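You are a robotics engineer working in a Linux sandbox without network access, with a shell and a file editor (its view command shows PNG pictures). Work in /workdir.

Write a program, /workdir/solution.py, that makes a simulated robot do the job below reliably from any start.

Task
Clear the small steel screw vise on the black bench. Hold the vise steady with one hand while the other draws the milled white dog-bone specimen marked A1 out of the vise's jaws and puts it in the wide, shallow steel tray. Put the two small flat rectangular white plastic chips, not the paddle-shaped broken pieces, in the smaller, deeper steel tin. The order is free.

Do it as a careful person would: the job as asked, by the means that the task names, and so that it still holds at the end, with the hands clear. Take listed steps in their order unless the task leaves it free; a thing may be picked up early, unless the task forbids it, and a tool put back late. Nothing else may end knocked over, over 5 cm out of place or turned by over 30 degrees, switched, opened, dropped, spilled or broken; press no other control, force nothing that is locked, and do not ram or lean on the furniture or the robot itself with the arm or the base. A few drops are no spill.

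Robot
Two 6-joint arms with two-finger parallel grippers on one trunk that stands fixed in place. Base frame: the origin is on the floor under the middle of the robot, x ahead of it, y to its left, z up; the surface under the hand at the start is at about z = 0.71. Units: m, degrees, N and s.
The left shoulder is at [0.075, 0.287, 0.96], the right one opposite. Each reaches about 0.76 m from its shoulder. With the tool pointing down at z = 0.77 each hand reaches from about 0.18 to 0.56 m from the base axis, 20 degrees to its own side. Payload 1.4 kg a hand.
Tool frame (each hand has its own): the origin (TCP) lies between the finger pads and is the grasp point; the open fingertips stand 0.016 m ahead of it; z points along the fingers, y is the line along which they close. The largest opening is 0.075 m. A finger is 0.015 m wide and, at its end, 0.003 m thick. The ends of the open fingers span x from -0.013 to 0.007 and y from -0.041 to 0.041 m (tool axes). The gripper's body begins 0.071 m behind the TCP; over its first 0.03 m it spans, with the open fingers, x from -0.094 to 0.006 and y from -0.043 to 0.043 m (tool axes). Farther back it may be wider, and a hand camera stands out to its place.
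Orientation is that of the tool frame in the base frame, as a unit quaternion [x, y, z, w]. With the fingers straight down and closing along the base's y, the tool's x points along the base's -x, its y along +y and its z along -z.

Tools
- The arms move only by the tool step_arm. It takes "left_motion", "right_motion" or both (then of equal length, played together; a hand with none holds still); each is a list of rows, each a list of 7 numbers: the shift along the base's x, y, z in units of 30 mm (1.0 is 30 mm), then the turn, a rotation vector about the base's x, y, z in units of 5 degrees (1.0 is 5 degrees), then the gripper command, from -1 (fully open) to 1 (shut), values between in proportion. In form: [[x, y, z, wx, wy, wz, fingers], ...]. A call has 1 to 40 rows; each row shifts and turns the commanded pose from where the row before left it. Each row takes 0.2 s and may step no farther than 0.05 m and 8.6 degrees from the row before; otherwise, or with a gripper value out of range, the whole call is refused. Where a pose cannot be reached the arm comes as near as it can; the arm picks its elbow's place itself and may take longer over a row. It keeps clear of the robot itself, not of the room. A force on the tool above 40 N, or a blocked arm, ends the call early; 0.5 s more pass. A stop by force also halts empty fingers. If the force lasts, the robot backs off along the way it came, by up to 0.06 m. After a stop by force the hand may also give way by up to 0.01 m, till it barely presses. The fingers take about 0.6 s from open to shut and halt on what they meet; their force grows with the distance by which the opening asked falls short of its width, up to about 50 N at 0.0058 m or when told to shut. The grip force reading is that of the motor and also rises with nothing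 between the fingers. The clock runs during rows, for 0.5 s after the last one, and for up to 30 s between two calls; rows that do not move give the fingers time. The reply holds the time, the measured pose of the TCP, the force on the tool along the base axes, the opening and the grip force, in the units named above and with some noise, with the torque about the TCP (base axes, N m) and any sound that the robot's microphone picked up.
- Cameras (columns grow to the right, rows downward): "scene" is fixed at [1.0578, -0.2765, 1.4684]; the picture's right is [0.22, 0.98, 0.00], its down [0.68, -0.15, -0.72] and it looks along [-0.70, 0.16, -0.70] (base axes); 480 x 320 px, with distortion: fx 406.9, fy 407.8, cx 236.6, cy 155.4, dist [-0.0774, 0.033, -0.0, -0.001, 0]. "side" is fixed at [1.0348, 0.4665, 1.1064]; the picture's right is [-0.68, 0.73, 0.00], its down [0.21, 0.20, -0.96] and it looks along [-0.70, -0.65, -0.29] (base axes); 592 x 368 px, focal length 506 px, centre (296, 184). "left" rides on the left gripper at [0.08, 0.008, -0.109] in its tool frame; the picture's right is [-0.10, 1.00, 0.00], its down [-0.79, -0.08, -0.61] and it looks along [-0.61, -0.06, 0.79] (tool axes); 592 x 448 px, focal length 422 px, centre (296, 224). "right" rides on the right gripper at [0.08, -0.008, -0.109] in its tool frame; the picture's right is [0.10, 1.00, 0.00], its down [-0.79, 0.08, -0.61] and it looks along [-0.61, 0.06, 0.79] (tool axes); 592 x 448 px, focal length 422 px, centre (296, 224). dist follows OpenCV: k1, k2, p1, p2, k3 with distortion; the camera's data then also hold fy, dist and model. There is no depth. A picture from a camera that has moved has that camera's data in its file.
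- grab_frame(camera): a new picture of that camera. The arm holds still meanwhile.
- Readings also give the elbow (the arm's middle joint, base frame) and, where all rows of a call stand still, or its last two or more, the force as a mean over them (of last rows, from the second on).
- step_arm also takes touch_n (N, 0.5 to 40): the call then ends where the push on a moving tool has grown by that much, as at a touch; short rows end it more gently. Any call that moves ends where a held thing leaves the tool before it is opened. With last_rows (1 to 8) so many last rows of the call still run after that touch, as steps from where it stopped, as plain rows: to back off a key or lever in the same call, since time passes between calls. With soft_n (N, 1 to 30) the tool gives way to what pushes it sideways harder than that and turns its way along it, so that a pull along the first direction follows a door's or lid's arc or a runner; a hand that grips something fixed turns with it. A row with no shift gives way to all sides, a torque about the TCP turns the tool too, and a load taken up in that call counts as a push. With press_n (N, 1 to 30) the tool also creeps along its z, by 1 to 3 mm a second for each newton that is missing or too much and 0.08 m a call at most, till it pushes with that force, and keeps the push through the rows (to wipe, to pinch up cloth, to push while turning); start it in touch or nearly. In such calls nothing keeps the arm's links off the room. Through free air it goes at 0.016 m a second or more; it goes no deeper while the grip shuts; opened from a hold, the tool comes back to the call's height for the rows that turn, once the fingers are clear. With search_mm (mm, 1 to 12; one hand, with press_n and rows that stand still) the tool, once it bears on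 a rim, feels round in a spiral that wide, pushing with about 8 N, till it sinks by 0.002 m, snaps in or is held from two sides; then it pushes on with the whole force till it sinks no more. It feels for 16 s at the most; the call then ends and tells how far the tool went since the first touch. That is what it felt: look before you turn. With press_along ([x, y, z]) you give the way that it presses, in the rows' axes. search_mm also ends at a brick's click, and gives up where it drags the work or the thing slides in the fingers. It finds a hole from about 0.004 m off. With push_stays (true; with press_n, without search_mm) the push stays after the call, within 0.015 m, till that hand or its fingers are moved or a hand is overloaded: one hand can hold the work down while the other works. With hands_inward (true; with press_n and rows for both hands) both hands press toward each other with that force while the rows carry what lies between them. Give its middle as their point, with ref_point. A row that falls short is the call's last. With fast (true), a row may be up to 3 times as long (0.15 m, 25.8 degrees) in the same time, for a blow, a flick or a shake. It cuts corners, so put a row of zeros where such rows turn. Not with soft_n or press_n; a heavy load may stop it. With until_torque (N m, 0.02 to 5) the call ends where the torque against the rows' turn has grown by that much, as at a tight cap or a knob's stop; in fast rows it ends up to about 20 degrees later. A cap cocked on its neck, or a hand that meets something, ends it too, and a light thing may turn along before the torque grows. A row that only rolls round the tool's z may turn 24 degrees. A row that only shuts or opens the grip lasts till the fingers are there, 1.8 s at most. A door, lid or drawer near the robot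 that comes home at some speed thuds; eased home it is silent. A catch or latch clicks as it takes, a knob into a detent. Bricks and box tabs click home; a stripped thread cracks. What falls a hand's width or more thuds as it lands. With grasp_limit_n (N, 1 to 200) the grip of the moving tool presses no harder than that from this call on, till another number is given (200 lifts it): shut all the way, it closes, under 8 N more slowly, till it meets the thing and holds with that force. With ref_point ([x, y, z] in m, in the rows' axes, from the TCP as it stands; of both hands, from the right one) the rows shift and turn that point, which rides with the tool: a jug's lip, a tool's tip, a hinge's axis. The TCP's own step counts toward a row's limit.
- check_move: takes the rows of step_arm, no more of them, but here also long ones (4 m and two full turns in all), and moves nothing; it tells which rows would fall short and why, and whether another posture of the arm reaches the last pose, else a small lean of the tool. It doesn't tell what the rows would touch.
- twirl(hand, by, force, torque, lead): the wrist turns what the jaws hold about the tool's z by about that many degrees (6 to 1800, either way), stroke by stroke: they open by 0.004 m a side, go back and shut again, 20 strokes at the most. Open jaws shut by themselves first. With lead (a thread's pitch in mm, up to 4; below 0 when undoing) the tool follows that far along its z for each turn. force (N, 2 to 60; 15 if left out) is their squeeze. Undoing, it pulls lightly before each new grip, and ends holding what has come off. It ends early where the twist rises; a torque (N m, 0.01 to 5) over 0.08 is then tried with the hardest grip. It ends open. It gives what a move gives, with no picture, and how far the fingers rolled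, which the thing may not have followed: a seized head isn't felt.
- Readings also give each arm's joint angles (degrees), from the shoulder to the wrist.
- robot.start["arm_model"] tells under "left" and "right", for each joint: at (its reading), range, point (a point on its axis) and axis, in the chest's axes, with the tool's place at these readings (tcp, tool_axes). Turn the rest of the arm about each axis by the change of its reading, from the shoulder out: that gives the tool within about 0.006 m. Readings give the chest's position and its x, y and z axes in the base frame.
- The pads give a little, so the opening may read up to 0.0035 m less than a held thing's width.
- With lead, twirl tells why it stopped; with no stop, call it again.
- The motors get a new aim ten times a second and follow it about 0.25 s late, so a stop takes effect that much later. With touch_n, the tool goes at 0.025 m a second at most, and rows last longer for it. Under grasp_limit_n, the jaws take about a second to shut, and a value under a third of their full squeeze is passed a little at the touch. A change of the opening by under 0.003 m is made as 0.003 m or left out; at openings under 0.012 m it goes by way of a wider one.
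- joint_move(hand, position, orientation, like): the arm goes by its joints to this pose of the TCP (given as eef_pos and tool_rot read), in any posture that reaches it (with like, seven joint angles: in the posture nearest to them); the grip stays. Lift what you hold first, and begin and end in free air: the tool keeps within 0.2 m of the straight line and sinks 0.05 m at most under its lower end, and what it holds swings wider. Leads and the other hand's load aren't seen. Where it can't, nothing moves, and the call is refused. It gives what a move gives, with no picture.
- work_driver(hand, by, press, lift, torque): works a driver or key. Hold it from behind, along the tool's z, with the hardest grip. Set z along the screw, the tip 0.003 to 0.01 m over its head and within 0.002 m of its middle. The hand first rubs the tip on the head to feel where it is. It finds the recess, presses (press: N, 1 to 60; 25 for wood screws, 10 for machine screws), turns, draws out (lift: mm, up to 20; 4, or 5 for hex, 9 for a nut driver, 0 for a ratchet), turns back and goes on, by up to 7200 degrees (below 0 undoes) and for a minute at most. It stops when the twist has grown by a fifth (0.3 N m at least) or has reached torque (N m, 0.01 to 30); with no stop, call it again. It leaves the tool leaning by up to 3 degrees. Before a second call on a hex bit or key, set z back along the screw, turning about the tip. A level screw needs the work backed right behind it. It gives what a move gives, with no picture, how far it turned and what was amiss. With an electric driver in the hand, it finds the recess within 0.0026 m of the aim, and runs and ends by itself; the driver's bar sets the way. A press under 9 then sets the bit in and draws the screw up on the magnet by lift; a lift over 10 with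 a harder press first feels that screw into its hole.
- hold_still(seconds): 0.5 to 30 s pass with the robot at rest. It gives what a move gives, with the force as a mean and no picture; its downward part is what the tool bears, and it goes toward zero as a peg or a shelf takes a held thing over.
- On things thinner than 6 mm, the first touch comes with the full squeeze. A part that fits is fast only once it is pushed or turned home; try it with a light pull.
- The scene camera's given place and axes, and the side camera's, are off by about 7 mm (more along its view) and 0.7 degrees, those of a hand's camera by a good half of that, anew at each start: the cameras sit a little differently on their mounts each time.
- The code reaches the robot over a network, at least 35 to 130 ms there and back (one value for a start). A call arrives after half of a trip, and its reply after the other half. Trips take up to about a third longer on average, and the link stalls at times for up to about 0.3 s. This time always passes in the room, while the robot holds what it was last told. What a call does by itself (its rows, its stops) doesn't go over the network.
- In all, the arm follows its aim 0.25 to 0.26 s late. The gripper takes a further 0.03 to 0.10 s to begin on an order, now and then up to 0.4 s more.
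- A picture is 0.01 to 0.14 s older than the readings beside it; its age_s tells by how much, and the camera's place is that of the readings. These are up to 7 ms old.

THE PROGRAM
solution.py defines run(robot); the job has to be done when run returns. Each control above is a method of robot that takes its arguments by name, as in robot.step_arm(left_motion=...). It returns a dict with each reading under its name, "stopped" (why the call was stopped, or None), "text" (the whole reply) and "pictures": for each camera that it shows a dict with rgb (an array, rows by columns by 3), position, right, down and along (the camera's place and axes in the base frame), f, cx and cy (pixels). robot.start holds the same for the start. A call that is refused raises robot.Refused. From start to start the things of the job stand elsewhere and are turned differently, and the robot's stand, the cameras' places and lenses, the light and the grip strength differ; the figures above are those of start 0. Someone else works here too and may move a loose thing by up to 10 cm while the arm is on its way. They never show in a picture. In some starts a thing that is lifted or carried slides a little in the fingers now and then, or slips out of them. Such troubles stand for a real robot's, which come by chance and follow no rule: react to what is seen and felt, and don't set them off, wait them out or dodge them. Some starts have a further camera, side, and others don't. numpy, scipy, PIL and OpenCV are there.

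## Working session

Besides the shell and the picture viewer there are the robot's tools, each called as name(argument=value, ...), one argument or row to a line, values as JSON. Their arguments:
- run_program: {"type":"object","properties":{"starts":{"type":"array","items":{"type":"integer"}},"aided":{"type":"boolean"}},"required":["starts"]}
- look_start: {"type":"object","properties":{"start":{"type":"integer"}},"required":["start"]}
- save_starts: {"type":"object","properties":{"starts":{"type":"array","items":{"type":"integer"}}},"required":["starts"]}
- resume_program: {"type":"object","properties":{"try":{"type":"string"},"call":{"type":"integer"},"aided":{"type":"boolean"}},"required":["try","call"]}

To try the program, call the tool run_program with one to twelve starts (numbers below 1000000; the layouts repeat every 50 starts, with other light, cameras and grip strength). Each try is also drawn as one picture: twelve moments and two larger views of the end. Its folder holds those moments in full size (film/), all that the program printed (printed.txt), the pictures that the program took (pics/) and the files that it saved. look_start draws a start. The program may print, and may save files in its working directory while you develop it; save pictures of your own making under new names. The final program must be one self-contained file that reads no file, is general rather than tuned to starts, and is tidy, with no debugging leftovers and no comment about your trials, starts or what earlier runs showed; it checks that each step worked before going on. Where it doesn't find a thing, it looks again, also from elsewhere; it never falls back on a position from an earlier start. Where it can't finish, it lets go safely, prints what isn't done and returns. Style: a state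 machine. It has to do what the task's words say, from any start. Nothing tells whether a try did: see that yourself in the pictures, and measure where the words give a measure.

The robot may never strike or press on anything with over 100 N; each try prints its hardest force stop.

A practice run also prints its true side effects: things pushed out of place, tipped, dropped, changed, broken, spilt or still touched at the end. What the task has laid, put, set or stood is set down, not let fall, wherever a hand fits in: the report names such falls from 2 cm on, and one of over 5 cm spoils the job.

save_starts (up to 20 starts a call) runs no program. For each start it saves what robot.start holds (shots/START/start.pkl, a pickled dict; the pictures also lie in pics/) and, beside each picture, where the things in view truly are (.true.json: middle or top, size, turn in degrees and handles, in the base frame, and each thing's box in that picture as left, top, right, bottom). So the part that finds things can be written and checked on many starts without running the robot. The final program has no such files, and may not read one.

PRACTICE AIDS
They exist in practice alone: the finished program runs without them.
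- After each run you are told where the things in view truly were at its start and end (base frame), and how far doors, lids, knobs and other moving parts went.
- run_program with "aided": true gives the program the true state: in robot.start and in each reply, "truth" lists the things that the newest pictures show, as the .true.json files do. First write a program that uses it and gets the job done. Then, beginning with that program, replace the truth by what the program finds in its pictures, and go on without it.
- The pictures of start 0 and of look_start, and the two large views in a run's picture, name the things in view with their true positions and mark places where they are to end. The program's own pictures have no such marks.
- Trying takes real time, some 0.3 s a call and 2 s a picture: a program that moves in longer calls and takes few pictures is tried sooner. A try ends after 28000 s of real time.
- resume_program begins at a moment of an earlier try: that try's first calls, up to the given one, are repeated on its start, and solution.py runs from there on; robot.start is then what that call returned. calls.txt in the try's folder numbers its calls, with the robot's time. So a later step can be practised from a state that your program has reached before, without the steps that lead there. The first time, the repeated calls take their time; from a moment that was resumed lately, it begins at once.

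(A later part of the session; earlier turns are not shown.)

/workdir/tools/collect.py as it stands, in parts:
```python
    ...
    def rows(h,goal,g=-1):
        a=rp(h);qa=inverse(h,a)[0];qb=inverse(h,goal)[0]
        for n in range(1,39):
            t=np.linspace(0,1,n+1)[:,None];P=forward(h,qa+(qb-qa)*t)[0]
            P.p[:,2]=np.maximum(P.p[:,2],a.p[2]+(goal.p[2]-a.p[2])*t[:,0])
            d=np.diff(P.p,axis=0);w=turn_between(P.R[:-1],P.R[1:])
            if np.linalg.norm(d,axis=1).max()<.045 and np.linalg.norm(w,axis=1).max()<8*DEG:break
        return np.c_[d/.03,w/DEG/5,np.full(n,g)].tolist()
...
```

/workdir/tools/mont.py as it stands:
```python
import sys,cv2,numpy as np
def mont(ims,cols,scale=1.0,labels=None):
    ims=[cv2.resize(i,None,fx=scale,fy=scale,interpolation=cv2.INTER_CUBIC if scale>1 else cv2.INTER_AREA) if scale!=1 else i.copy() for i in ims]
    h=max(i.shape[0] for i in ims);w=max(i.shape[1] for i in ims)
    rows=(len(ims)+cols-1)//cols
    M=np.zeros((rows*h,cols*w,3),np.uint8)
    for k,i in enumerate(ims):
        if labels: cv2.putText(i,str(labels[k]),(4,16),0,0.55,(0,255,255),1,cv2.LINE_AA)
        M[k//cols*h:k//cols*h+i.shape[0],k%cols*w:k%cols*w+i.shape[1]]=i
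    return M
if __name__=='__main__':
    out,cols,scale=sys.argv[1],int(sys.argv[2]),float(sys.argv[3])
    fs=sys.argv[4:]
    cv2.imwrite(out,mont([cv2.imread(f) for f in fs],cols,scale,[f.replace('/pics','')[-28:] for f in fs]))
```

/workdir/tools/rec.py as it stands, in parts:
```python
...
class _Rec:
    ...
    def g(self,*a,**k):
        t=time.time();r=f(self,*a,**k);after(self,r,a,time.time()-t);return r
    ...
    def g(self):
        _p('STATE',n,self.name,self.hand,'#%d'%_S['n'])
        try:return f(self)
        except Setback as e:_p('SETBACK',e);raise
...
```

run_program(
  starts=[100,101,102,103,104,106,107,108],
  aided=true,
)

```text
start 100: the program ran to its end; ended at 323 s after 188 calls; force stops 0; side effects: none; picture: runs/033_start100/film.png
truly, at the start (base frame, m): lower grip middle [0.557, -0.053, 0.732], turned -90.0 degrees; dog-bone specimen middle [0.644, -0.051, 0.721], turned -94.0 degrees; steel sample tray middle [0.465, -0.401, 0.727], turned 15.0 degrees; plastic offcut middle [0.415, -0.055, 0.712], turned 65.0 degrees; scrap tin middle [0.522, 0.197, 0.735], turned 163.0 degrees; plastic offcut middle [0.43, 0.074, 0.712], turned 125.0 degrees; lower grip jaw middle [0.58, -0.038, 0.739], slid to 0.002 (shut 0.0, open 0.006); lower grip clamp screw middle [0.579, 0.027, 0.74], turned to 480.0 degrees (shut 0.0, open 1320.0)
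truly, at the end (base frame, m): lower grip middle [0.557, -0.053, 0.732], turned -90.0 degrees; dog-bone specimen middle [0.432, -0.389, 0.724], turned -108.0 degrees; steel sample tray middle [0.454, -0.399, 0.727], turned 13.0 degrees; plastic offcut middle [0.541, 0.192, 0.716], turned 75.0 degrees; scrap tin middle [0.522, 0.197, 0.735], turned 163.0 degrees; plastic offcut middle [0.519, 0.195, 0.716], turned -119.0 degrees; specimen half middle [0.48, -0.405, 0.724], turned -108.0 degrees; small spanner middle [0.491, 0.751, 0.714], turned -86.0 degrees
truly, parts that move: lower grip jaw slides from 0 (shut) to 6 (open) mm: 2 at the start, 2 to 2 on the way, 2 at the end; lower grip clamp screw turns from 0 (shut) to 1320 (open) degrees: 480 at the start, 479.9 to 480 on the way, 479.9 at the end; green buffer plunger slides from 0 (shut) to 19 (open) mm: -0 at the start, -0 to -0 on the way, -0 at the end; first strip end turns from 0 (shut) to 90 (open) degrees: 0 at the start, 0 to 0 on the way, 0 at the end; second strip end turns from 0 (shut) to 90 (open) degrees: 0 at the start, 0 to 0 on the way, 0 at the end; blue buffer plunger slides from 0 (shut) to 19 (open) mm: -0 at the start, -0 to -0 on the way, -0 at the end; red buffer plunger slides from 0 (shut) to 19 (open) mm: -0 at the start, -0 to -0 on the way, -0 at the end; third bench drawer slides from 0 (shut) to 370 (open) mm: 0 at the start, 0 to 0 on the way, 0 at the end
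The specimen was set down in the tray, but no picture shows it there.

start 101: the program ran to its end; ended at 360 s after 211 calls; force stops 0; side effects: none; picture: runs/033_start101/film.png
truly, at the start (base frame, m): lower grip middle [0.507, -0.003, 0.732], turned -90.0 degrees; dog-bone specimen middle [0.594, -0.001, 0.721], turned -94.0 degrees; steel sample tray middle [0.469, -0.177, 0.727], turned 149.0 degrees; plastic offcut middle [0.383, 0.119, 0.712], turned 120.0 degrees; scrap tin middle [0.478, 0.285, 0.735], turned 146.0 degrees; plastic offcut middle [0.58, 0.075, 0.712], turned -95.0 degrees; lower grip clamp screw middle [0.529, 0.077, 0.74], turned to 480.0 degrees (shut 0.0, open 1320.0); lower grip jaw middle [0.53, 0.012, 0.739], slid to 0.002 (shut 0.0, open 0.006); green buffer plunger middle [0.63, 0.137, 0.764], slid to -0.0 (shut 0.0, open 0.019); red buffer plunger middle [0.638, 0.25, 0.764], slid to -0.0 (shut 0.0, open 0.019); blue buffer plunger middle [0.658, 0.197, 0.764], slid to -0.0 (shut 0.0, open 0.019); spring buffer middle [0.63, 0.137, 0.73], turned -68.0 degrees; spring buffer middle [0.638, 0.25, 0.73], turned -104.0 degrees; spent specimen piece middle [0.615, 0.075, 0.711], turned 180.0 degrees; spring buffer middle [0.658, 0.197, 0.73], turned -81.0 degrees; first strip end middle [0.62, -0.046, 0.711], turned to 0.0 degrees (shut 0.0, open 90.0)
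truly, at the end (base frame, m): lower grip middle [0.501, -0.012, 0.732], turned -92.0 degrees; dog-bone specimen middle [0.44, -0.187, 0.724], turned -78.0 degrees; steel sample tray middle [0.469, -0.177, 0.727], turned 149.0 degrees; plastic offcut middle [0.473, 0.283, 0.716], turned -137.0 degrees; scrap tin middle [0.478, 0.285, 0.735], turned 146.0 degrees; plastic offcut middle [0.5, 0.284, 0.718], turned -50.0 degrees; small spanner middle [0.441, 0.801, 0.714], turned -86.0 degrees
truly, parts that move: lower grip clamp screw turns from 0 (shut) to 1320 (open) degrees: 480 at the start, 479.9 to 480.5 on the way, 480.5 at the end; lower grip jaw slides from 0 (shut) to 6 (open) mm: 2 at the start, 2 to 2 on the way, 2 at the end; green buffer plunger slides from 0 (shut) to 19 (open) mm: -0 at the start, -0 to -0 on the way, -0 at the end; red buffer plunger slides from 0 (shut) to 19 (open) mm: -0 at the start, -0 to -0 on the way, -0 at the end; blue buffer plunger slides from 0 (shut) to 19 (open) mm: -0 at the start, -0 to -0 on the way, -0 at the end; first strip end turns from 0 (shut) to 90 (open) degrees: 0 at the start, 0 to 0 on the way, 0 at the end; second strip end turns from 0 (shut) to 90 (open) degrees: 0 at the start, 0 to 0 on the way, 0 at the end; small spanner jaw slides from 0 (shut) to 12 (open) mm: -0 at the start, -0 to -0 on the way, -0 at the end
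The specimen was set down in the tray, but no picture shows it there.

start 102: the program ran to its end; ended at 320 s after 190 calls; force stops 0; side effects: none; picture: runs/033_start102/film.png
truly, at the start (base frame, m): lower grip middle [0.557, -0.003, 0.732], turned -90.0 degrees; dog-bone specimen middle [0.644, -0.001, 0.721], turned -94.0 degrees; steel sample tray middle [0.457, -0.261, 0.727], turned -130.0 degrees; plastic offcut middle [0.463, -0.009, 0.712], turned -76.0 degrees; scrap tin middle [0.538, 0.317, 0.735], turned -16.0 degrees; plastic offcut middle [0.591, 0.116, 0.712], turned 19.0 degrees; lower grip jaw middle [0.58, 0.012, 0.739], slid to 0.002 (shut 0.0, open 0.006); lower grip clamp screw middle [0.579, 0.077, 0.74], turned to 480.0 degrees (shut 0.0, open 1320.0); first strip end middle [0.67, -0.046, 0.711], turned to 0.0 degrees (shut 0.0, open 90.0); aluminium strip middle [0.67, 0.004, 0.711], turned -90.0 degrees; medium lab beaker middle [0.71, -0.14, 0.757], turned -80.0 degrees
truly, at the end (base frame, m): lower grip middle [0.556, -0.003, 0.732], turned -92.0 degrees; dog-bone specimen middle [0.433, -0.263, 0.724], turned -81.0 degrees; steel sample tray middle [0.457, -0.261, 0.727], turned -130.0 degrees; plastic offcut middle [0.538, 0.319, 0.716], turned 65.0 degrees; scrap tin middle [0.538, 0.317, 0.735], turned -16.0 degrees; plastic offcut middle [0.552, 0.3, 0.718], turned 11.0 degrees
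truly, parts that move: lower grip jaw slides from 0 (shut) to 6 (open) mm: 2 at the start, 2 to 2 on the way, 2 at the end; lower grip clamp screw turns from 0 (shut) to 1320 (open) degrees: 480 at the start, 479.9 to 480.1 on the way, 479.9 at the end; first strip end turns from 0 (shut) to 90 (open) degrees: 0 at the start, 0 to 0 on the way, 0 at the end; small spanner jaw slides from 0 (shut) to 12 (open) mm: -0 at the start, -0 to -0 on the way, -0 at the end; green buffer plunger slides from 0 (shut) to 19 (open) mm: -0 at the start, -0 to -0 on the way, -0 at the end; second strip end turns from 0 (shut) to 90 (open) degrees: 0 at the start, 0 to 0 on the way, 0 at the end; blue buffer plunger slides from 0 (shut) to 19 (open) mm: -0 at the start, -0 to -0 on the way, -0 at the end; red buffer plunger slides from 0 (shut) to 19 (open) mm: -0 at the start, -0 to -0 on the way, -0 at the end
The specimen was set down in the tray, but no picture shows it there.

start 103: the program ran to its end; ended at 511 s after 293 calls; force stops 0; side effects: none; picture: runs/033_start103/film.png
truly, at the start (base frame, m): lower grip middle [0.557, 0.047, 0.732], turned -90.0 degrees; dog-bone specimen middle [0.644, 0.049, 0.721], turned -94.0 degrees; steel sample tray middle [0.481, -0.191, 0.727], turned 88.0 degrees; plastic offcut middle [0.598, 0.131, 0.712], turned 61.0 degrees; scrap tin middle [0.451, 0.349, 0.735], turned -24.0 degrees; plastic offcut middle [0.584, 0.179, 0.712], turned -62.0 degrees; lower grip clamp screw middle [0.579, 0.127, 0.74], turned to 480.0 degrees (shut 0.0, open 1320.0); lower grip jaw middle [0.58, 0.062, 0.739], slid to 0.002 (shut 0.0, open 0.006); green buffer plunger middle [0.68, 0.187, 0.764], slid to -0.0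 (shut 0.0, open 0.019); red buffer plunger middle [0.688, 0.3, 0.764], slid to -0.0 (shut 0.0, open 0.019); spring buffer middle [0.68, 0.187, 0.73], turned -68.0 degrees; blue buffer plunger middle [0.708, 0.247, 0.764], slid to -0.0 (shut 0.0, open 0.019); spring buffer middle [0.688, 0.3, 0.73], turned -104.0 degrees; spent specimen piece middle [0.665, 0.125, 0.711], turned -180.0 degrees; medium lab beaker middle [0.71, -0.09, 0.757], turned -80.0 degrees; first strip end middle [0.67, 0.004, 0.711], turned to 0.0 degrees (shut 0.0, open 90.0)
truly, at the end (base frame, m): lower grip middle [0.563, 0.045, 0.732], turned -86.0 degrees; dog-bone specimen middle [0.459, -0.21, 0.724], turned -48.0 degrees; steel sample tray middle [0.481, -0.191, 0.727], turned 89.0 degrees; plastic offcut middle [0.473, 0.337, 0.716], turned 66.0 degrees; scrap tin middle [0.451, 0.349, 0.735], turned -23.0 degrees; plastic offcut middle [0.445, 0.351, 0.716], turned 48.0 degrees
truly, parts that move: lower grip clamp screw turns from 0 (shut) to 1320 (open) degrees: 480 at the start, 478.2 to 480 on the way, 478.2 at the end; lower grip jaw slides from 0 (shut) to 6 (open) mm: 2 at the start, 2 to 2 on the way, 2 at the end; green buffer plunger slides from 0 (shut) to 19 (open) mm: -0 at the start, -0 to -0 on the way, -0 at the end; red buffer plunger slides from 0 (shut) to 19 (open) mm: -0 at the start, -0 to -0 on the way, -0 at the end; blue buffer plunger slides from 0 (shut) to 19 (open) mm: -0 at the start, -0 to -0 on the way, -0 at the end; first strip end turns from 0 (shut) to 90 (open) degrees: 0 at the start, 0 to 0 on the way, 0 at the end; second strip end turns from 0 (shut) to 90 (open) degrees: 0 at the start, 0 to 0 on the way, 0 at the end; stirrer plate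 heat dial turns from 270 (shut) to 0 (open) degrees: 270 at the start, 270 to 270 on the way, 270 at the end
The specimen was set down in the tray, but no picture shows it there.

start 104: the program ran to its end; ended at 303 s after 178 calls; force stops 0; side effects: none; picture: runs/033_start104/film.png
truly, at the start (base frame, m): lower grip middle [0.507, -0.003, 0.732], turned -90.0 degrees; dog-bone specimen middle [0.594, -0.001, 0.721], turned -94.0 degrees; steel sample tray middle [0.498, -0.199, 0.727], turned -98.0 degrees; plastic offcut middle [0.454, 0.081, 0.712], turned 0.0 degrees; scrap tin middle [0.424, 0.295, 0.735], turned 6.0 degrees; plastic offcut middle [0.382, 0.129, 0.712], turned -149.0 degrees; lower grip jaw middle [0.53, 0.012, 0.739], slid to 0.002 (shut 0.0, open 0.006); lower grip clamp screw middle [0.529, 0.077, 0.74], turned to 480.0 degrees (shut 0.0, open 1320.0); first strip end middle [0.62, -0.046, 0.711], turned to 0.0 degrees (shut 0.0, open 90.0); green buffer plunger middle [0.63, 0.137, 0.764], slid to -0.0 (shut 0.0, open 0.019); medium lab beaker middle [0.66, -0.14, 0.757], turned -80.0 degrees; aluminium strip middle [0.62, 0.004, 0.711], turned -90.0 degrees; red buffer plunger middle [0.638, 0.25, 0.764], slid to -0.0 (shut 0.0, open 0.019); spring buffer middle [0.63, 0.137, 0.73], turned -68.0 degrees; specimen half middle [0.644, -0.005, 0.722], turned -94.0 degrees; second strip end middle [0.651, -0.031, 0.711], turned to 0.0 degrees (shut 0.0, open 90.0)
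truly, at the end (base frame, m): lower grip middle [0.507, -0.003, 0.732], turned -91.0 degrees; dog-bone specimen middle [0.477, -0.211, 0.724], turned -55.0 degrees; steel sample tray middle [0.498, -0.199, 0.727], turned -98.0 degrees; plastic offcut middle [0.428, 0.301, 0.716], turned 9.0 degrees; scrap tin middle [0.424, 0.295, 0.735], turned 6.0 degrees; plastic offcut middle [0.399, 0.298, 0.716], turned 108.0 degrees; emergency stop knob middle [0.508, 0.771, 0.855], turned to -0.0 degrees (shut 0.0, open 45.0); small spanner middle [0.441, 0.801, 0.714], turned -86.0 degrees
truly, parts that move: lower grip jaw slides from 0 (shut) to 6 (open) mm: 2 at the start, 2 to 2 on the way, 2 at the end; lower grip clamp screw turns from 0 (shut) to 1320 (open) degrees: 480 at the start, 479.7 to 480 on the way, 479.7 at the end; first strip end turns from 0 (shut) to 90 (open) degrees: 0 at the start, 0 to 0 on the way, 0 at the end; green buffer plunger slides from 0 (shut) to 19 (open) mm: -0 at the start, -0 to -0 on the way, -0 at the end; red buffer plunger slides from 0 (shut) to 19 (open) mm: -0 at the start, -0 to -0 on the way, -0 at the end; second strip end turns from 0 (shut) to 90 (open) degrees: 0 at the start, 0 to 0 on the way, 0 at the end; emergency stop knob turns from 0 (shut) to 45 (open) degrees: -0 at the start, -0 to -0 on the way, -0 at the end; small spanner jaw slides from 0 (shut) to 12 (open) mm: -0 at the start, -0 to -0 on the way, -0 at the end
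The specimen was set down in the tray, but no picture shows it there.

start 106: the program ran to its end; ended at 336 s after 193 calls; force stops 0; side effects: none; picture: runs/033_start106/film.png
truly, at the start (base frame, m): lower grip middle [0.507, -0.003, 0.732], turned -90.0 degrees; dog-bone specimen middle [0.594, -0.001, 0.721], turned -94.0 degrees; steel sample tray middle [0.465, -0.198, 0.727], turned 100.0 degrees; plastic offcut middle [0.436, -0.012, 0.712], turned 2.0 degrees; scrap tin middle [0.543, 0.335, 0.735], turned 3.0 degrees; plastic offcut middle [0.542, 0.19, 0.712], turned 168.0 degrees; lower grip jaw middle [0.53, 0.012, 0.739], slid to 0.002 (shut 0.0, open 0.006); lower grip clamp screw middle [0.529, 0.077, 0.74], turned to 480.0 degrees (shut 0.0, open 1320.0); first strip end middle [0.62, -0.046, 0.711], turned to 0.0 degrees (shut 0.0, open 90.0); medium lab beaker middle [0.66, -0.14, 0.757], turned -80.0 degrees; green buffer plunger middle [0.63, 0.137, 0.764], slid to -0.0 (shut 0.0, open 0.019); aluminium strip middle [0.62, 0.004, 0.711], turned -90.0 degrees; red buffer plunger middle [0.638, 0.25, 0.764], slid to -0.0 (shut 0.0, open 0.019); specimen half middle [0.644, -0.005, 0.722], turned -94.0 degrees; second strip end middle [0.651, -0.031, 0.711], turned to 0.0 degrees (shut 0.0, open 90.0); spring buffer middle [0.63, 0.137, 0.73], turned -68.0 degrees
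truly, at the end (base frame, m): lower grip middle [0.507, -0.002, 0.732], turned -91.0 degrees; dog-bone specimen middle [0.446, -0.212, 0.724], turned -36.0 degrees; steel sample tray middle [0.465, -0.198, 0.727], turned 100.0 degrees; plastic offcut middle [0.522, 0.334, 0.716], turned 71.0 degrees; scrap tin middle [0.543, 0.335, 0.735], turned 3.0 degrees; plastic offcut middle [0.547, 0.335, 0.716], turned -112.0 degrees; emergency stop knob middle [0.508, 0.771, 0.855], turned to -0.0 degrees (shut 0.0, open 45.0); small spanner middle [0.441, 0.801, 0.714], turned -86.0 degrees
truly, parts that move: lower grip jaw slides from 0 (shut) to 6 (open) mm: 2 at the start, 2 to 2 on the way, 2 at the end; lower grip clamp screw turns from 0 (shut) to 1320 (open) degrees: 480 at the start, 479.9 to 480 on the way, 480 at the end; first strip end turns from 0 (shut) to 90 (open) degrees: 0 at the start, 0 to 0 on the way, 0 at the end; green buffer plunger slides from 0 (shut) to 19 (open) mm: -0 at the start, -0 to -0 on the way, -0 at the end; red buffer plunger slides from 0 (shut) to 19 (open) mm: -0 at the start, -0 to -0 on the way, -0 at the end; second strip end turns from 0 (shut) to 90 (open) degrees: 0 at the start, 0 to 0 on the way, 0 at the end; small spanner jaw slides from 0 (shut) to 12 (open) mm: -0 at the start, -0 to -0 on the way, -0 at the end; blue buffer plunger slides from 0 (shut) to 19 (open) mm: -0 at the start, -0 to -0 on the way, -0 at the end

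start 107: the program ran to its end; ended at 318 s after 183 calls; force stops 0; side effects: none; picture: runs/033_start107/film.png
truly, at the start (base frame, m): lower grip middle [0.557, -0.053, 0.732], turned -90.0 degrees; dog-bone specimen middle [0.644, -0.051, 0.721], turned -94.0 degrees; steel sample tray middle [0.508, -0.33, 0.727], turned -58.0 degrees; plastic offcut middle [0.392, 0.136, 0.712], turned -96.0 degrees; scrap tin middle [0.436, 0.271, 0.735], turned -98.0 degrees; plastic offcut middle [0.463, 0.046, 0.712], turned -73.0 degrees; lower grip clamp screw middle [0.579, 0.027, 0.74], turned to 480.0 degrees (shut 0.0, open 1320.0); lower grip jaw middle [0.58, -0.038, 0.739], slid to 0.002 (shut 0.0, open 0.006); green buffer plunger middle [0.68, 0.087, 0.764], slid to -0.0 (shut 0.0, open 0.019); red buffer plunger middle [0.688, 0.2, 0.764], slid to -0.0 (shut 0.0, open 0.019); spring buffer middle [0.68, 0.087, 0.73], turned -68.0 degrees; spent specimen piece middle [0.665, 0.025, 0.711], turned 180.0 degrees; blue buffer plunger middle [0.708, 0.147, 0.764], slid to -0.0 (shut 0.0, open 0.019); spring buffer middle [0.688, 0.2, 0.73], turned -104.0 degrees
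truly, at the end (base frame, m): lower grip middle [0.557, -0.053, 0.732], turned -90.0 degrees; dog-bone specimen middle [0.487, -0.323, 0.724], turned -104.0 degrees; steel sample tray middle [0.508, -0.33, 0.727], turned -58.0 degrees; plastic offcut middle [0.444, 0.291, 0.716], turned -14.0 degrees; scrap tin middle [0.436, 0.271, 0.735], turned -98.0 degrees; plastic offcut middle [0.438, 0.268, 0.716], turned -14.0 degrees; small spanner middle [0.491, 0.751, 0.714], turned -86.0 degrees
truly, parts that move: lower grip clamp screw turns from 0 (shut) to 1320 (open) degrees: 480 at the start, 480 to 480.1 on the way, 480.1 at the end; lower grip jaw slides from 0 (shut) to 6 (open) mm: 2 at the start, 2 to 2 on the way, 2 at the end; green buffer plunger slides from 0 (shut) to 19 (open) mm: -0 at the start, -0 to -0 on the way, -0 at the end; red buffer plunger slides from 0 (shut) to 19 (open) mm: -0 at the start, -0 to -0 on the way, -0 at the end; blue buffer plunger slides from 0 (shut) to 19 (open) mm: -0 at the start, -0 to -0 on the way, -0 at the end; small spanner jaw slides from 0 (shut) to 12 (open) mm: -0 at the start, -0 to -0 on the way, -0 at the end; small spanner thumb screw turns from 0 (shut) to 1440 (open) degrees: 0 at the start, 0 to 0 on the way, 0 at the end; first strip end turns from 0 (shut) to 90 (open) degrees: 0 at the start, 0 to 0 on the way, 0 at the end
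The specimen was set down in the tray, but no picture shows it there.

start 108: the program ran to its end; ended at 387 s after 218 calls; force stops 0; side effects: none; picture: runs/033_start108/film.png
truly, at the start (base frame, m): lower grip middle [0.557, 0.047, 0.732], turned -90.0 degrees; dog-bone specimen middle [0.644, 0.049, 0.721], turned -94.0 degrees; steel sample tray middle [0.48, -0.272, 0.727], turned 92.0 degrees; plastic offcut middle [0.603, 0.188, 0.712], turned -106.0 degrees; scrap tin middle [0.44, 0.236, 0.735], turned -3.0 degrees; plastic offcut middle [0.483, 0.059, 0.712], turned -124.0 degrees; lower grip clamp screw middle [0.579, 0.127, 0.74], turned to 480.0 degrees (shut 0.0, open 1320.0); lower grip jaw middle [0.58, 0.062, 0.739], slid to 0.002 (shut 0.0, open 0.006); green buffer plunger middle [0.68, 0.187, 0.764], slid to -0.0 (shut 0.0, open 0.019); spring buffer middle [0.68, 0.187, 0.73], turned -68.0 degrees; spent specimen piece middle [0.665, 0.125, 0.711], turned 180.0 degrees; red buffer plunger middle [0.688, 0.3, 0.764], slid to -0.0 (shut 0.0, open 0.019); blue buffer plunger middle [0.708, 0.247, 0.764], slid to -0.0 (shut 0.0, open 0.019); spring buffer middle [0.688, 0.3, 0.73], turned -104.0 degrees; aluminium strip middle [0.67, 0.054, 0.711], turned -90.0 degrees; spring buffer middle [0.708, 0.247, 0.73], turned -81.0 degrees
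truly, at the end (base frame, m): lower grip middle [0.552, 0.037, 0.732], turned -92.0 degrees; dog-bone specimen middle [0.468, -0.22, 0.715], turned -82.0 degrees; steel sample tray middle [0.48, -0.272, 0.727], turned 92.0 degrees; plastic offcut middle [0.435, 0.24, 0.716], turned -169.0 degrees; scrap tin middle [0.44, 0.236, 0.735], turned -3.0 degrees; plastic offcut middle [0.457, 0.233, 0.719], turned -163.0 degrees; specimen half middle [0.475, -0.269, 0.715], turned 98.0 degrees
truly, parts that move: lower grip clamp screw turns from 0 (shut) to 1320 (open) degrees: 480 at the start, 480 to 480.4 on the way, 480.4 at the end; lower grip jaw slides from 0 (shut) to 6 (open) mm: 2 at the start, 2 to 2 on the way, 2 at the end; green buffer plunger slides from 0 (shut) to 19 (open) mm: -0 at the start, -0 to -0 on the way, -0 at the end; red buffer plunger slides from 0 (shut) to 19 (open) mm: -0 at the start, -0 to -0 on the way, -0 at the end; blue buffer plunger slides from 0 (shut) to 19 (open) mm: -0 at the start, -0 to -0 on the way, -0 at the end; first strip end turns from 0 (shut) to 90 (open) degrees: 0 at the start, 0 to 0 on the way, 0 at the end; second strip end turns from 0 (shut) to 90 (open) degrees: 0 at the start, 0 to 0 on the way, 0 at the end; stirrer plate heat dial turns from 270 (shut) to 0 (open) degrees: 270 at the start, 270 to 270 on the way, 270 at the end
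Setback: the left hand has no way to the vise.
```

```bash
cd /workdir && for s in 100 101 102 103 104 106 107 108; do echo == $s; awk '/STATE inspect/&&!d{f=1} f&&/PIC|SHOWS/{print substr($0,1,150)} /STATE let_go/&&f{f=0;d=1}' runs/033_start$s/dev.txt; done; awk '/STATE put/&&!d{f=1} f{print substr($0,1,170)} /STATE inspect/&&f{f=0;d=1}' runs/033_start100/dev.txt; cat tools/vtrack.py
```

```text
== 100
   PIC 23 #97 right vise[563 -68 359]i3e(6 -15 -1) -chip 1 -tin -chip 2 tray[454 -414 13]i10e(0 -15 -0)  0.3s
   SHOWS specimen False [ 0.469 -0.418 -0.3  ]
   PIC 24 #99 right -vise -chip 1 -tin -chip 2 tray[453 -414 12]i5e(-1 -15 -1)  0.6s
   SHOWS specimen False [ 0.469 -0.418 -0.3  ]
   PIC 25 #101 right -vise chip 1[421 -66 64]i1e(6 -11 -1) -tin chip 2[438 64 125]i1e(8 -10 -0) tray[454 -414 12]i3e(-0 -15 -1)  0.3s
   SHOWS specimen False [ 0.469 -0.418 -0.3  ]
== 101
   PIC 22 #96 right vise[441 -2 -45]i4e(-4 -5 -1) tray[462 -183 148]i4e(-7 -6 -1) chip 1[578 68 83]i5e(-2 -7 -2) -tin -chip 2  0.2s
   SHOWS specimen False [ 0.463 -0.184  0.192]
   PIC 23 #98 right vise[441 -2 -45]i1e(-4 -5 -1) tray[462 -182 148]i1e(-7 -5 -1) -chip 1 -tin -chip 2  0.2s
   SHOWS specimen False [ 0.463 -0.184  0.192]
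   PIC 24 #100 right vise[440 -3 -45]i2e(-5 -6 -1) tray[461 -182 148]i2e(-8 -5 -1) chip 1[578 69 84]i1e(-2 -6 -1) tin[480 277 145]i2e(2 -8 -1) -chip 2
   SHOWS specimen False [ 0.463 -0.184  0.192]
== 102
   PIC 25 #103 right -vise -chip 1 -chip 2 -tin tray[467 -251 52]i4e(10 10 2)  0.3s
   SHOWS specimen False [ 0.468 -0.249  0.185]
   PIC 26 #105 right vise[558 16 2]i5e(3 18 3) chip 1[466 4 106]i5e(3 13 2) -chip 2 -tin tray[466 -252 51]i2e(9 9 1)  0.5s
   SHOWS specimen False [ 0.468 -0.249  0.185]
   PIC 27 #107 right -vise -chip 1 -chip 2 -tin tray[466 -252 51]i1e(9 9 1)  0.5s
   SHOWS specimen False [ 0.468 -0.249  0.185]
== 103
   PIC 26 #94 right vise[561 38 360]i4e(4 -10 -1) -chip 1 tray[480 -199 87]i3e(-1 -8 -2) -tin  0.2s
   SHOWS specimen False [ 0.478 -0.201 -2.436]
   PIC 27 #96 right vise[561 38 360]i3e(4 -10 -1) -chip 1 tray[479 -199 87]i4e(-2 -8 -2) tin[462 344 155]i2e(11 -5 -1)  0.2s
   SHOWS specimen False [ 0.478 -0.201 -2.436]
   PIC 28 #98 right -vise -chip 1 tray[480 -199 87]i0e(-1 -8 -2) -tin  0.3s
   SHOWS specimen False [ 0.478 -0.201 -2.436]
== 104
   PIC 22 #84 right vise[503 0 0]i4e(-4 2 1) tray[494 -197 82]i3e(-4 2 -0) -chip 1 -tin -chip 2  0.2s
   SHOWS specimen False [ 0.496 -0.194  0.611]
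   PIC 23 #86 right vise[503 -0 0]i2e(-4 2 1) tray[494 -197 82]i2e(-4 2 -0) chip 1[450 86 -0]i3e(-4 5 -0) tin[421 298 6]i2e(-3 3 -0) -chip 2  0.2s
   SHOWS specimen False [ 0.496 -0.194  0.611]
   PIC 24 #88 right -vise tray[495 -197 82]i1e(-3 2 -0) -chip 1 -tin -chip 2  0.3s
   SHOWS specimen False [ 0.496 -0.194  0.611]
== 106
   PIC 33 #107 right -vise tray[471 -200 100]i4e(6 -2 -0) chip 1[444 -11 2]i4e(8 1 -0) -chip 2 -tin  0.3s
   SHOWS specimen False [ 0.471 -0.194  0.946]
   PIC 34 #109 right -vise tray[472 -199 100]i1e(7 -1 -0) chip 1[444 -11 2]i0e(8 1 -0) -chip 2 -tin  0.3s
   SHOWS specimen True [ 0.471 -0.194  0.946]
== 107
   PIC 25 #92 right vise[562 -50 0]i3e(5 3 0) -tin -chip 1 -chip 2 tray[512 -327 122]i3e(4 3 -0)  0.2s
   SHOWS specimen False [ 0.515 -0.328 -0.25 ]
   PIC 26 #94 right -vise -tin -chip 1 -chip 2 tray[512 -328 122]i2e(4 2 -0)  0.2s
   SHOWS specimen False [ 0.515 -0.328 -0.25 ]
   PIC 27 #96 right vise[561 -50 -0]i1e(4 3 -0) -tin chip 1[467 52 107]i1e(4 6 0) chip 2[396 144 84]i1e(4 8 -0) tray[512 -327 122]i1e(4 3 -0)  0.2s
   SHOWS specimen False [ 0.515 -0.328 -0.25 ]
== 108
   PIC 30 #111 left -chip 1 -chip 2 -tin tray[480 -272 92]i2e(-0 0 0) -vise  0.3s
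   SHOWS specimen True [ 0.473 -0.246  1.876]
STATE put specimen right #68
   PLAN setdown right tray (430 -405 25.7 y-17 l0 t37) s1.6/1.5/0.8 w0 o0 c0.0 sp208 0.4s
   PLAN setdown right tray (430 -405 25.7 y-17 l0 t37) s1.6/1.5/0.8 w0 o0 c0.0 sp208 0.4s
      #69 139s r n20 d[-206.8 -339.2   -3.8] -> (433 -404 145.1 y-16 l1 t38) w1.5 g20 F[ 3. -0. -0.]  
      #70 140s r n4 d[ -3.1  -1.5 -38.5] -> (433 -406 112.0 y-17 l0 t38) w1.5 g21 F[ 0. -1.  2.]  
      #71 141s r n3 d[-2.1  1.3 -6.3] -> (430 -406 105.1 y-17 l0 t38) w1.5 g20 F[-1.  1.  2.]  
   PIC 22 #72 right -vise -chip 1 -tin -chip 2 tray[466 -418 14]i6e(1 -17 -1)  0.2s
   PLAN setdown right tray (430 -406 25.7 y-17 l0 t37) s1.4/1.2/0.9 w0 o0 c0.0 sp208 0.4s
      #73 143s r n3 d[ 2.9 -1.5  1.7] -> (428 -405 103.3 y-17 l0 t37) w1.5 g20 F[-3.  1. -0.]  
      #74 144s r n2 d[  2.3  -1.1 -14.6] -> (432 -406 90.5 y-17 l0 t37) w1.5 g20 F[-2.  0.  2.]  
      #75 145s r n2 d[ -1.3   0.3 -14.7] -> (432 -407 76.0 y-17 l0 t37) w1.5 g20 F[1. 0. 2.]  
      #76 146s r n2 d[ -1.2   0.8 -14.7] -> (430 -406 61.3 y-17 l0 t37) w1.5 g20 F[-1.  1.  3.]  
      #77 148s r n2 d[  0.2  -0.1 -13.9] -> (430 -406 46.5 y-17 l0 t37) w1.5 g20 F[-1.  0.  2.]  
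      #78 148s r n2 d[ 0.5  0.3 -8.1] -> (431 -406 38.0 y-17 l0 t37) w1.5 g20 F[-0.  1.  3.]  
      #79 150s r n2 d[-0.3  0.1 -4.8] -> (430 -406 33.1 y-17 l0 t37) w1.5 g20 F[-0. -0.  2.]  
      #80 151s r n2 d[-0.1  0.2 -3.9] -> (431 -406 31.7 y-16 l0 t38) w1.5 g21 F[ 0. -0.  4.]  
      #81 152s r n2 d[-0.9  0.1 -3.9] -> (432 -407 30.2 y-17 l0 t38) w1.5 g19 F[-1. -0.  6.]  
      #82 153s r n2 d[-1.7  0.9 -4. ] -> (433 -407 28.4 y-16 l0 t38) w1.5 g21 F[-4.  0.  7.]  
      #83 154s r n2 d[-3.   0.7 -0.1] -> (433 -407 28.6 y-16 l0 t38) w1.3 g20 F[-0.  1.  5.]  
      #84 155s r n2 d[-2.8  1.2 -0.1] -> (433 -406 28.6 y-16 l0 t38) w1.3 g20 F[-1. -0.  5.]  
      #85 156s r n2 d[-2.8  0.6 -2.8] -> (433 -407 28.4 y-17 l0 t38) w1.3 g20 F[1. 0. 5.]  
      #86 157s r n2 d[-2.6  1.  -2.6] -> (433 -407 28.3 y-17 l0 t38) w1.3 g21 F[0. 1. 6.]  
      #87 158s r n2 d[-2.5  1.2 -2.5] -> (433 -406 28.1 y-17 l0 t38) w1.3 g20 F[-1. -0.  7.]  
      #88 159s r n2 d[-2.5  0.4 -2.3] -> (433 -407 27.8 y-17 l0 t38) w1.5 g20 F[-0.  0.  7.]  
      #89 160s r n2 d[-2.2  1.2 -2. ] -> (433 -406 27.6 y-17 l0 t38) w1.5 g21 F[-1. -0.  9.]  
      #90 161s r n2 d[-2.5  0.4 -1.8] -> (433 -407 27.4 y-17 l0 t38) w1.5 g21 F[-2.  1. 10.]  
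      #91 162s r n2 d[-2.4  0.8 -1.6] -> (433 -407 27.2 y-17 l0 t38) w1.5 g21 F[-2.  1. 10.]  
      #92 163s r n3 d[0. 0. 0.] -> (425 -405 19.6 y-17 l0 t36) w14.3 g0 F[-2.  1.  8.]  
      #93 164s r n3 d[-0.1  0.  19.5] -> (405 -399 21.3 y-17 l0 t31) w14.5 g0 F[ 1. -0. -2.]  
      #94 166s r n4 d[19.7 -6.  39.8] -> (418 -401 58.0 y-16 l0 t35) w14.5 g0 F[-1. -0. -2.]  
      #95 167s r n5 d[ 7.  -3.6 75.6] -> (427 -405 135.5 y-16 l0 t36) w14.5 g0 F[ 1.  0. -4.]  
STATE inspect specimen right #95
# when did the true vise pose change between logged pictures
exec(open('/workdir/tools/dev.py').read())
import os
for d in sorted(sum([glob.glob('/workdir/runs/'+p) for p in sys.argv[1:]],[])):
    if not os.path.exists(d+'/log.pkl'):continue
    LOG=pickle.load(open(d+'/log.pkl','rb'));last={};out=''
    for i,L in enumerate(LOG):
        for k,p in tplaces(L[3]):
            if k in('vise','tin','tray'):
                if k in last and (np.hypot(*(p-last[k][0])[:2])>.006):out+=f' | {k} pic{last[k][1]}(#{last[k][2]})->pic{i}(#{L[4]}) {np.round((p-last[k][0])[:2]*1e3)} {wrap(p[2]-last[k][0][2])/DEG:.0f}deg'
                last[k]=(p,i,L[4])
    print(d.split('/')[-1],out)
```

```bash
cd /workdir && cat > tools/wind.py <<'E'
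# windup (commanded minus measured) over each descent, and the sideways jump after it
import re,sys,glob,numpy as np
for d in sorted(sum([glob.glob('/workdir/runs/'+p) for p in sys.argv[1:]],[])):
    st=None;rows=[];out=[]
    for l in open(d+'/dev.txt'):
        if l.startswith('STATE'):st=l.split()[1]+':'+l.split()[2][:4]
        m=re.match(r'\s+#(\d+) \d+s (\w) n(\d+) d\[([^\]]*)\] -> \((\S+) (\S+) (\S+) .*w(\S+) g(\S+) F\[([^\]]*)\]',l)
        if m:rows.append((int(m[1]),m[2],int(m[3]),np.array(m[4].split(),float),np.array([m[5],m[6],m[7]],float),st,np.array(m[10].split(),float)))
    i=1
    while i<len(rows):
        j=i
        while j<len(rows) and rows[j][2]==2 and rows[j][1]==rows[i][1] and rows[j][3][2]<.5 and rows[j][0]==rows[j-1][0]+1:j+=1
        if j-i>=4:
            lag=sum(r[3] for r in rows[i:j])-(rows[j-1][4]-rows[i-1][4])
            after=[r for r in rows[j:j+4] if r[1]==rows[i][1] and r[4][2]<60]
            jump=max([np.hypot(*(r[4]-rows[j-1][4])[:2]) for r in after] or [0])
            out.append('%s n%d xy%.0f z%.0f F%.0f j%.0f'%(rows[i][5],j-i,np.hypot(*lag[:2]),-lag[2],rows[j-1][6][2],jump))
        i=max(j,i+1)
    print(d.split('/')[-1],' | '.join(out))
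E
python3 tools/wind.py '033*' '030*' '024*' '023*'; python3 tools/vtrack.py '033*'
```

```text
023_start10 hold_vise:spec n6 xy1 z-1 F1 j4 | take:spec n7 xy3 z1 F2 j5 | put:spec n8 xy4 z1 F2 j2 | take:chip n9 xy3 z15 F6 j4 | put:chip n8 xy5 z3 F2 j7 | take:chip n10 xy12 z10 F5 j8 | put:chip n8 xy4 z5 F0 j7
023_start15 hold_vise:spec n6 xy2 z-2 F2 j2 | take:spec n6 xy3 z7 F3 j6 | put:spec n8 xy1 z-0 F2 j2 | take:chip n9 xy4 z12 F16 j6 | put:chip n7 xy5 z-2 F3 j3 | take:chip n9 xy1 z13 F10 j5 | put:chip n8 xy2 z1 F2 j7
023_start16 hold_vise:spec n7 xy1 z4 F2 j2 | take:spec n7 xy3 z7 F1 j4 | put:spec n21 xy34 z20 F6 j38 | take:chip n8 xy1 z11 F5 j4 | put:chip n8 xy4 z9 F0 j7 | take:chip n7 xy8 z9 F3 j6 | put:chip n8 xy2 z1 F2 j7
023_start17 hold_vise:spec n6 xy2 z4 F2 j1 | take:spec n6 xy4 z4 F1 j5 | put:spec n8 xy2 z2 F1 j5 | take:chip n8 xy7 z9 F5 j7 | put:chip n8 xy2 z1 F2 j2 | take:chip n10 xy2 z17 F8 j2 | put:chip n8 xy3 z4 F2 j7 | return_vise:chip n7 xy3 z11 F1 j87
023_start18 hold_vise:spec n6 xy2 z-2 F0 j1 | take:spec n6 xy6 z12 F2 j4 | put:spec n9 xy2 z3 F1 j6 | take:chip n8 xy6 z14 F4 j5 | put:chip n8 xy2 z-0 F1 j6 | take:chip n11 xy17 z28 F7 j16 | put:chip n8 xy4 z-3 F1 j3 | return_vise:chip n6 xy4 z-2 F3 j104
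023_start19 hold_vise:spec n6 xy4 z14 F0 j1 | take:spec n7 xy0 z3 F2 j4 | put:spec n8 xy3 z-1 F3 j1 | take:chip n9 xy4 z11 F7 j5 | put:chip n8 xy3 z2 F1 j5 | take:chip n8 xy3 z11 F5 j5 | put:chip n7 xy1 z-0 F1 j1
023_start20 hold_vise:spec n7 xy1 z6 F2 j3 | take:spec n6 xy1 z-0 F2 j2 | put:spec n8 xy4 z1 F4 j3 | take:chip n8 xy6 z12 F6 j2 | put:chip n8 xy1 z4 F1 j6 | take:chip n8 xy3 z13 F6 j8 | put:chip n7 xy2 z-2 F1 j6 | return_vise:chip n6 xy2 z-2 F1 j51
023_start22 hold_vise:spec n7 xy2 z2 F3 j2 | take:spec n7 xy8 z19 F2 j9 | put:spec n8 xy2 z0 F2 j3 | take:chip n8 xy4 z10 F7 j1 | put:chip n7 xy4 z-2 F1 j5 | take:chip n9 xy4 z15 F10 j4 | put:chip n8 xy4 z2 F2 j6
024_start24 hold_vise:spec n6 xy2 z1 F3 j4 | take:spec n7 xy4 z1 F2 j4 | drag:spec n12 xy12 z14 F3 j73 | drag:spec n11 xy12 z16 F1 j69 | take:chip n8 xy4 z13 F5 j8 | put:chip n9 xy5 z4 F2 j12 | take:chip n10 xy1 z20 F6 j2 | put:chip n8 xy3 z9 F2 j7 | drag:spec n13 xy15 z18 F5 j67 | drag:spec n8 xy10 z23 F4 j84 | drag:spec n12 xy13 z24 F4 j74 | drag:spec n11 xy6 z21 F2 j83 | drag:spec n12 xy15 z18 F0 j85 | return_vise:spec n6 xy5 z9 F1 j28
024_start26 hold_vise:spec n6 xy2 z-0 F2 j1 | take:spec n5 xy1 z3 F2 j4 | put:spec n9 xy4 z-0 F2 j3 | take:chip n9 xy4 z13 F10 j4 | put:chip n8 xy3 z4 F1 j6 | take:chip n9 xy3 z18 F6 j8 | put:chip n8 xy4 z4 F1 j5 | return_vise:chip n8 xy3 z2 F1 j77
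024_start27 hold_vise:spec n7 xy3 z-2 F2 j1 | take:spec n6 xy4 z0 F4 j4 | put:spec n8 xy3 z-0 F1 j2 | take:chip n9 xy3 z14 F8 j2 | put:chip n8 xy3 z3 F2 j9 | drag:chip n11 xy12 z11 F4 j43 | take:chip n8 xy7 z15 F5 j5 | put:chip n8 xy3 z3 F2 j5
024_start28 hold_vise:spec n6 xy1 z1 F2 j1 | take:spec n6 xy1 z3 F0 j4 | put:spec n8 xy4 z2 F2 j3 | take:chip n9 xy5 z15 F9 j9 | put:chip n8 xy2 z3 F2 j6 | take:chip n12 xy16 z15 F13 j9 | put:chip n10 xy1 z1 F2 j5
024_start29 hold_vise:spec n7 xy4 z18 F2 j1 | take:spec n6 xy7 z21 F2 j4 | put:spec n8 xy1 z-1 F3 j2 | take:chip n9 xy4 z15 F7 j7 | put:chip n7 xy2 z1 F1 j7 | take:chip n9 xy1 z16 F7 j6 | put:chip n7 xy2 z1 F1 j7
024_start5 drag:spec n13 xy7 z27 F3 j69 | drag:spec n13 xy16 z35 F3 j31 | drag:spec n13 xy13 z17 F2 j69 | take:chip n8 xy3 z11 F4 j5 | put:chip n9 xy6 z10 F0 j9 | drag:spec n13 xy15 z30 F2 j41 | drag:spec n14 xy12 z20 F2 j78 | drag:spec n10 xy6 z12 F3 j80 | drag:spec n12 xy10 z18 F3 j74 | drag:spec n15 xy16 z24 F3 j81 | return_vise:spec n6 xy1 z-1 F1 j32
030_start23 hold_vise:spec n7 xy4 z2 F3 j2 | take:spec n8 xy5 z12 F5 j4 | hand_over:spec n6 xy1 z1 F2 j3 | take:spec n6 xy3 z1 F2 j6 | put:spec n7 xy4 z5 F1 j6 | take:chip n9 xy8 z21 F7 j10 | put:chip n11 xy4 z3 F2 j7 | take:chip n8 xy5 z14 F4 j4 | put:chip n8 xy2 z1 F2 j6
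030_start24 hold_vise:spec n6 xy2 z3 F2 j1 | take:spec n10 xy12 z17 F3 j11 | put:spec n8 xy3 z-0 F2 j1 | take:chip n9 xy3 z14 F4 j8 | put:chip n9 xy5 z10 F-0 j4 | take:chip n8 xy1 z14 F6 j4 | put:chip n8 xy5 z4 F2 j8
030_start5 slide_vise:None n7 xy4 z16 F1 j41 | hold_vise:spec n6 xy4 z0 F3 j1 | take:spec n9 xy13 z30 F1 j7 | put:spec n9 xy3 z-1 F3 j4 | take:chip n9 xy2 z14 F7 j7 | put:chip n8 xy1 z-0 F2 j7 | drag:chip n12 xy11 z23 F4 j75
033_start100 hold_vise:spec n6 xy3 z-0 F2 j3 | take:spec n8 xy3 z8 F6 j6 | put:spec n18 xy33 z22 F10 j29 | take:chip n9 xy4 z17 F7 j7 | put:chip n8 xy3 z4 F0 j6 | take:chip n8 xy1 z16 F6 j5 | put:chip n9 xy3 z1 F1 j7
033_start101 hold_vise:spec n6 xy3 z2 F3 j3 | take:spec n14 xy14 z13 F2 j13 | put:spec n8 xy1 z0 F2 j3 | take:chip n10 xy1 z18 F12 j5 | put:chip n8 xy3 z2 F1 j6 | take:chip n10 xy1 z25 F6 j11 | put:chip n8 xy5 z4 F1 j4 | slide_vise:chip n6 xy4 z1 F2 j29
033_start102 hold_vise:spec n7 xy3 z6 F2 j4 | take:spec n11 xy4 z12 F6 j6 | put:spec n8 xy2 z-0 F2 j1 | take:chip n8 xy1 z14 F6 j5 | put:chip n8 xy4 z-1 F1 j3 | take:chip n8 xy7 z10 F4 j8 | put:chip n8 xy1 z3 F2 j7
033_start103 hold_vise:spec n8 xy3 z11 F2 j0 | take:spec n5 xy2 z-1 F4 j4 | put:spec n8 xy1 z-1 F2 j1 | take:chip n11 xy16 z27 F4 j11 | put:chip n8 xy4 z0 F2 j3 | drag:chip n9 xy6 z13 F3 j45 | drag:chip n12 xy10 z14 F5 j54 | take:chip n8 xy11 z19 F4 j8 | put:chip n9 xy2 z2 F1 j5 | slide_vise:chip n7 xy2 z-0 F1 j76
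033_start104 hold_vise:spec n6 xy1 z3 F2 j0 | take:spec n6 xy3 z5 F3 j6 | put:spec n8 xy4 z3 F2 j3 | take:chip n9 xy6 z18 F9 j8 | put:chip n8 xy4 z1 F1 j4 | take:chip n10 xy16 z21 F11 j9 | put:chip n8 xy2 z1 F1 j3
033_start106 hold_vise:spec n6 xy2 z8 F0 j1 | take:spec n6 xy1 z2 F2 j3 | put:spec n8 xy2 z-0 F3 j3 | take:chip n9 xy1 z14 F8 j10 | put:chip n8 xy2 z2 F2 j7 | take:chip n8 xy4 z17 F7 j5 | put:chip n8 xy5 z7 F2 j8
033_start107 hold_vise:spec n6 xy1 z0 F1 j3 | take:spec n6 xy2 z3 F3 j6 | put:spec n8 xy6 z4 F2 j4 | take:chip n9 xy2 z12 F5 j6 | put:chip n8 xy3 z1 F1 j5 | take:chip n9 xy8 z13 F7 j7 | put:chip n10 xy5 z3 F2 j8
033_start108 hold_vise:spec n6 xy2 z1 F0 j2 | take:spec n6 xy2 z2 F2 j5 | put:spec n8 xy2 z7 F2 j5 | take:chip n8 xy3 z10 F6 j7 | put:chip n8 xy1 z-1 F2 j5 | take:chip n8 xy5 z12 F10 j9 | put:chip n8 xy2 z0 F1 j3 | slide_vise:chip n6 xy0 z4 F2 j62
033_start100  | tray pic22(#72)->pic23(#97) [-11.   2.] -2deg
033_start101  | vise pic17(#35)->pic18(#40) [-62.   5.] -42deg | vise pic32(#190)->pic33(#210) [ 56. -15.] 42deg
033_start102 
033_start103  | vise pic51(#184)->pic52(#188) [-59.  54.] -62deg | vise pic60(#271)->pic61(#292) [ 65. -57.] 65deg
033_start104 
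033_start106 
033_start107 
033_start108  | vise pic24(#49)->pic25(#54) [-54. -58.] -14deg | vise pic42(#199)->pic43(#217) [50. 47.] 14deg
```

```bash
cd /workdir && python3 tools/mont.py v/a.png 3 0.75 runs/033_start100/o23.jpg runs/033_start100/o24.jpg runs/033_start100/o25.jpg runs/033_start102/o25.jpg runs/033_start102/o26.jpg runs/033_start102/o27.jpg runs/033_start104/o22.jpg runs/033_start104/o23.jpg runs/033_start104/o24.jpg
```

```text
(no output)
```

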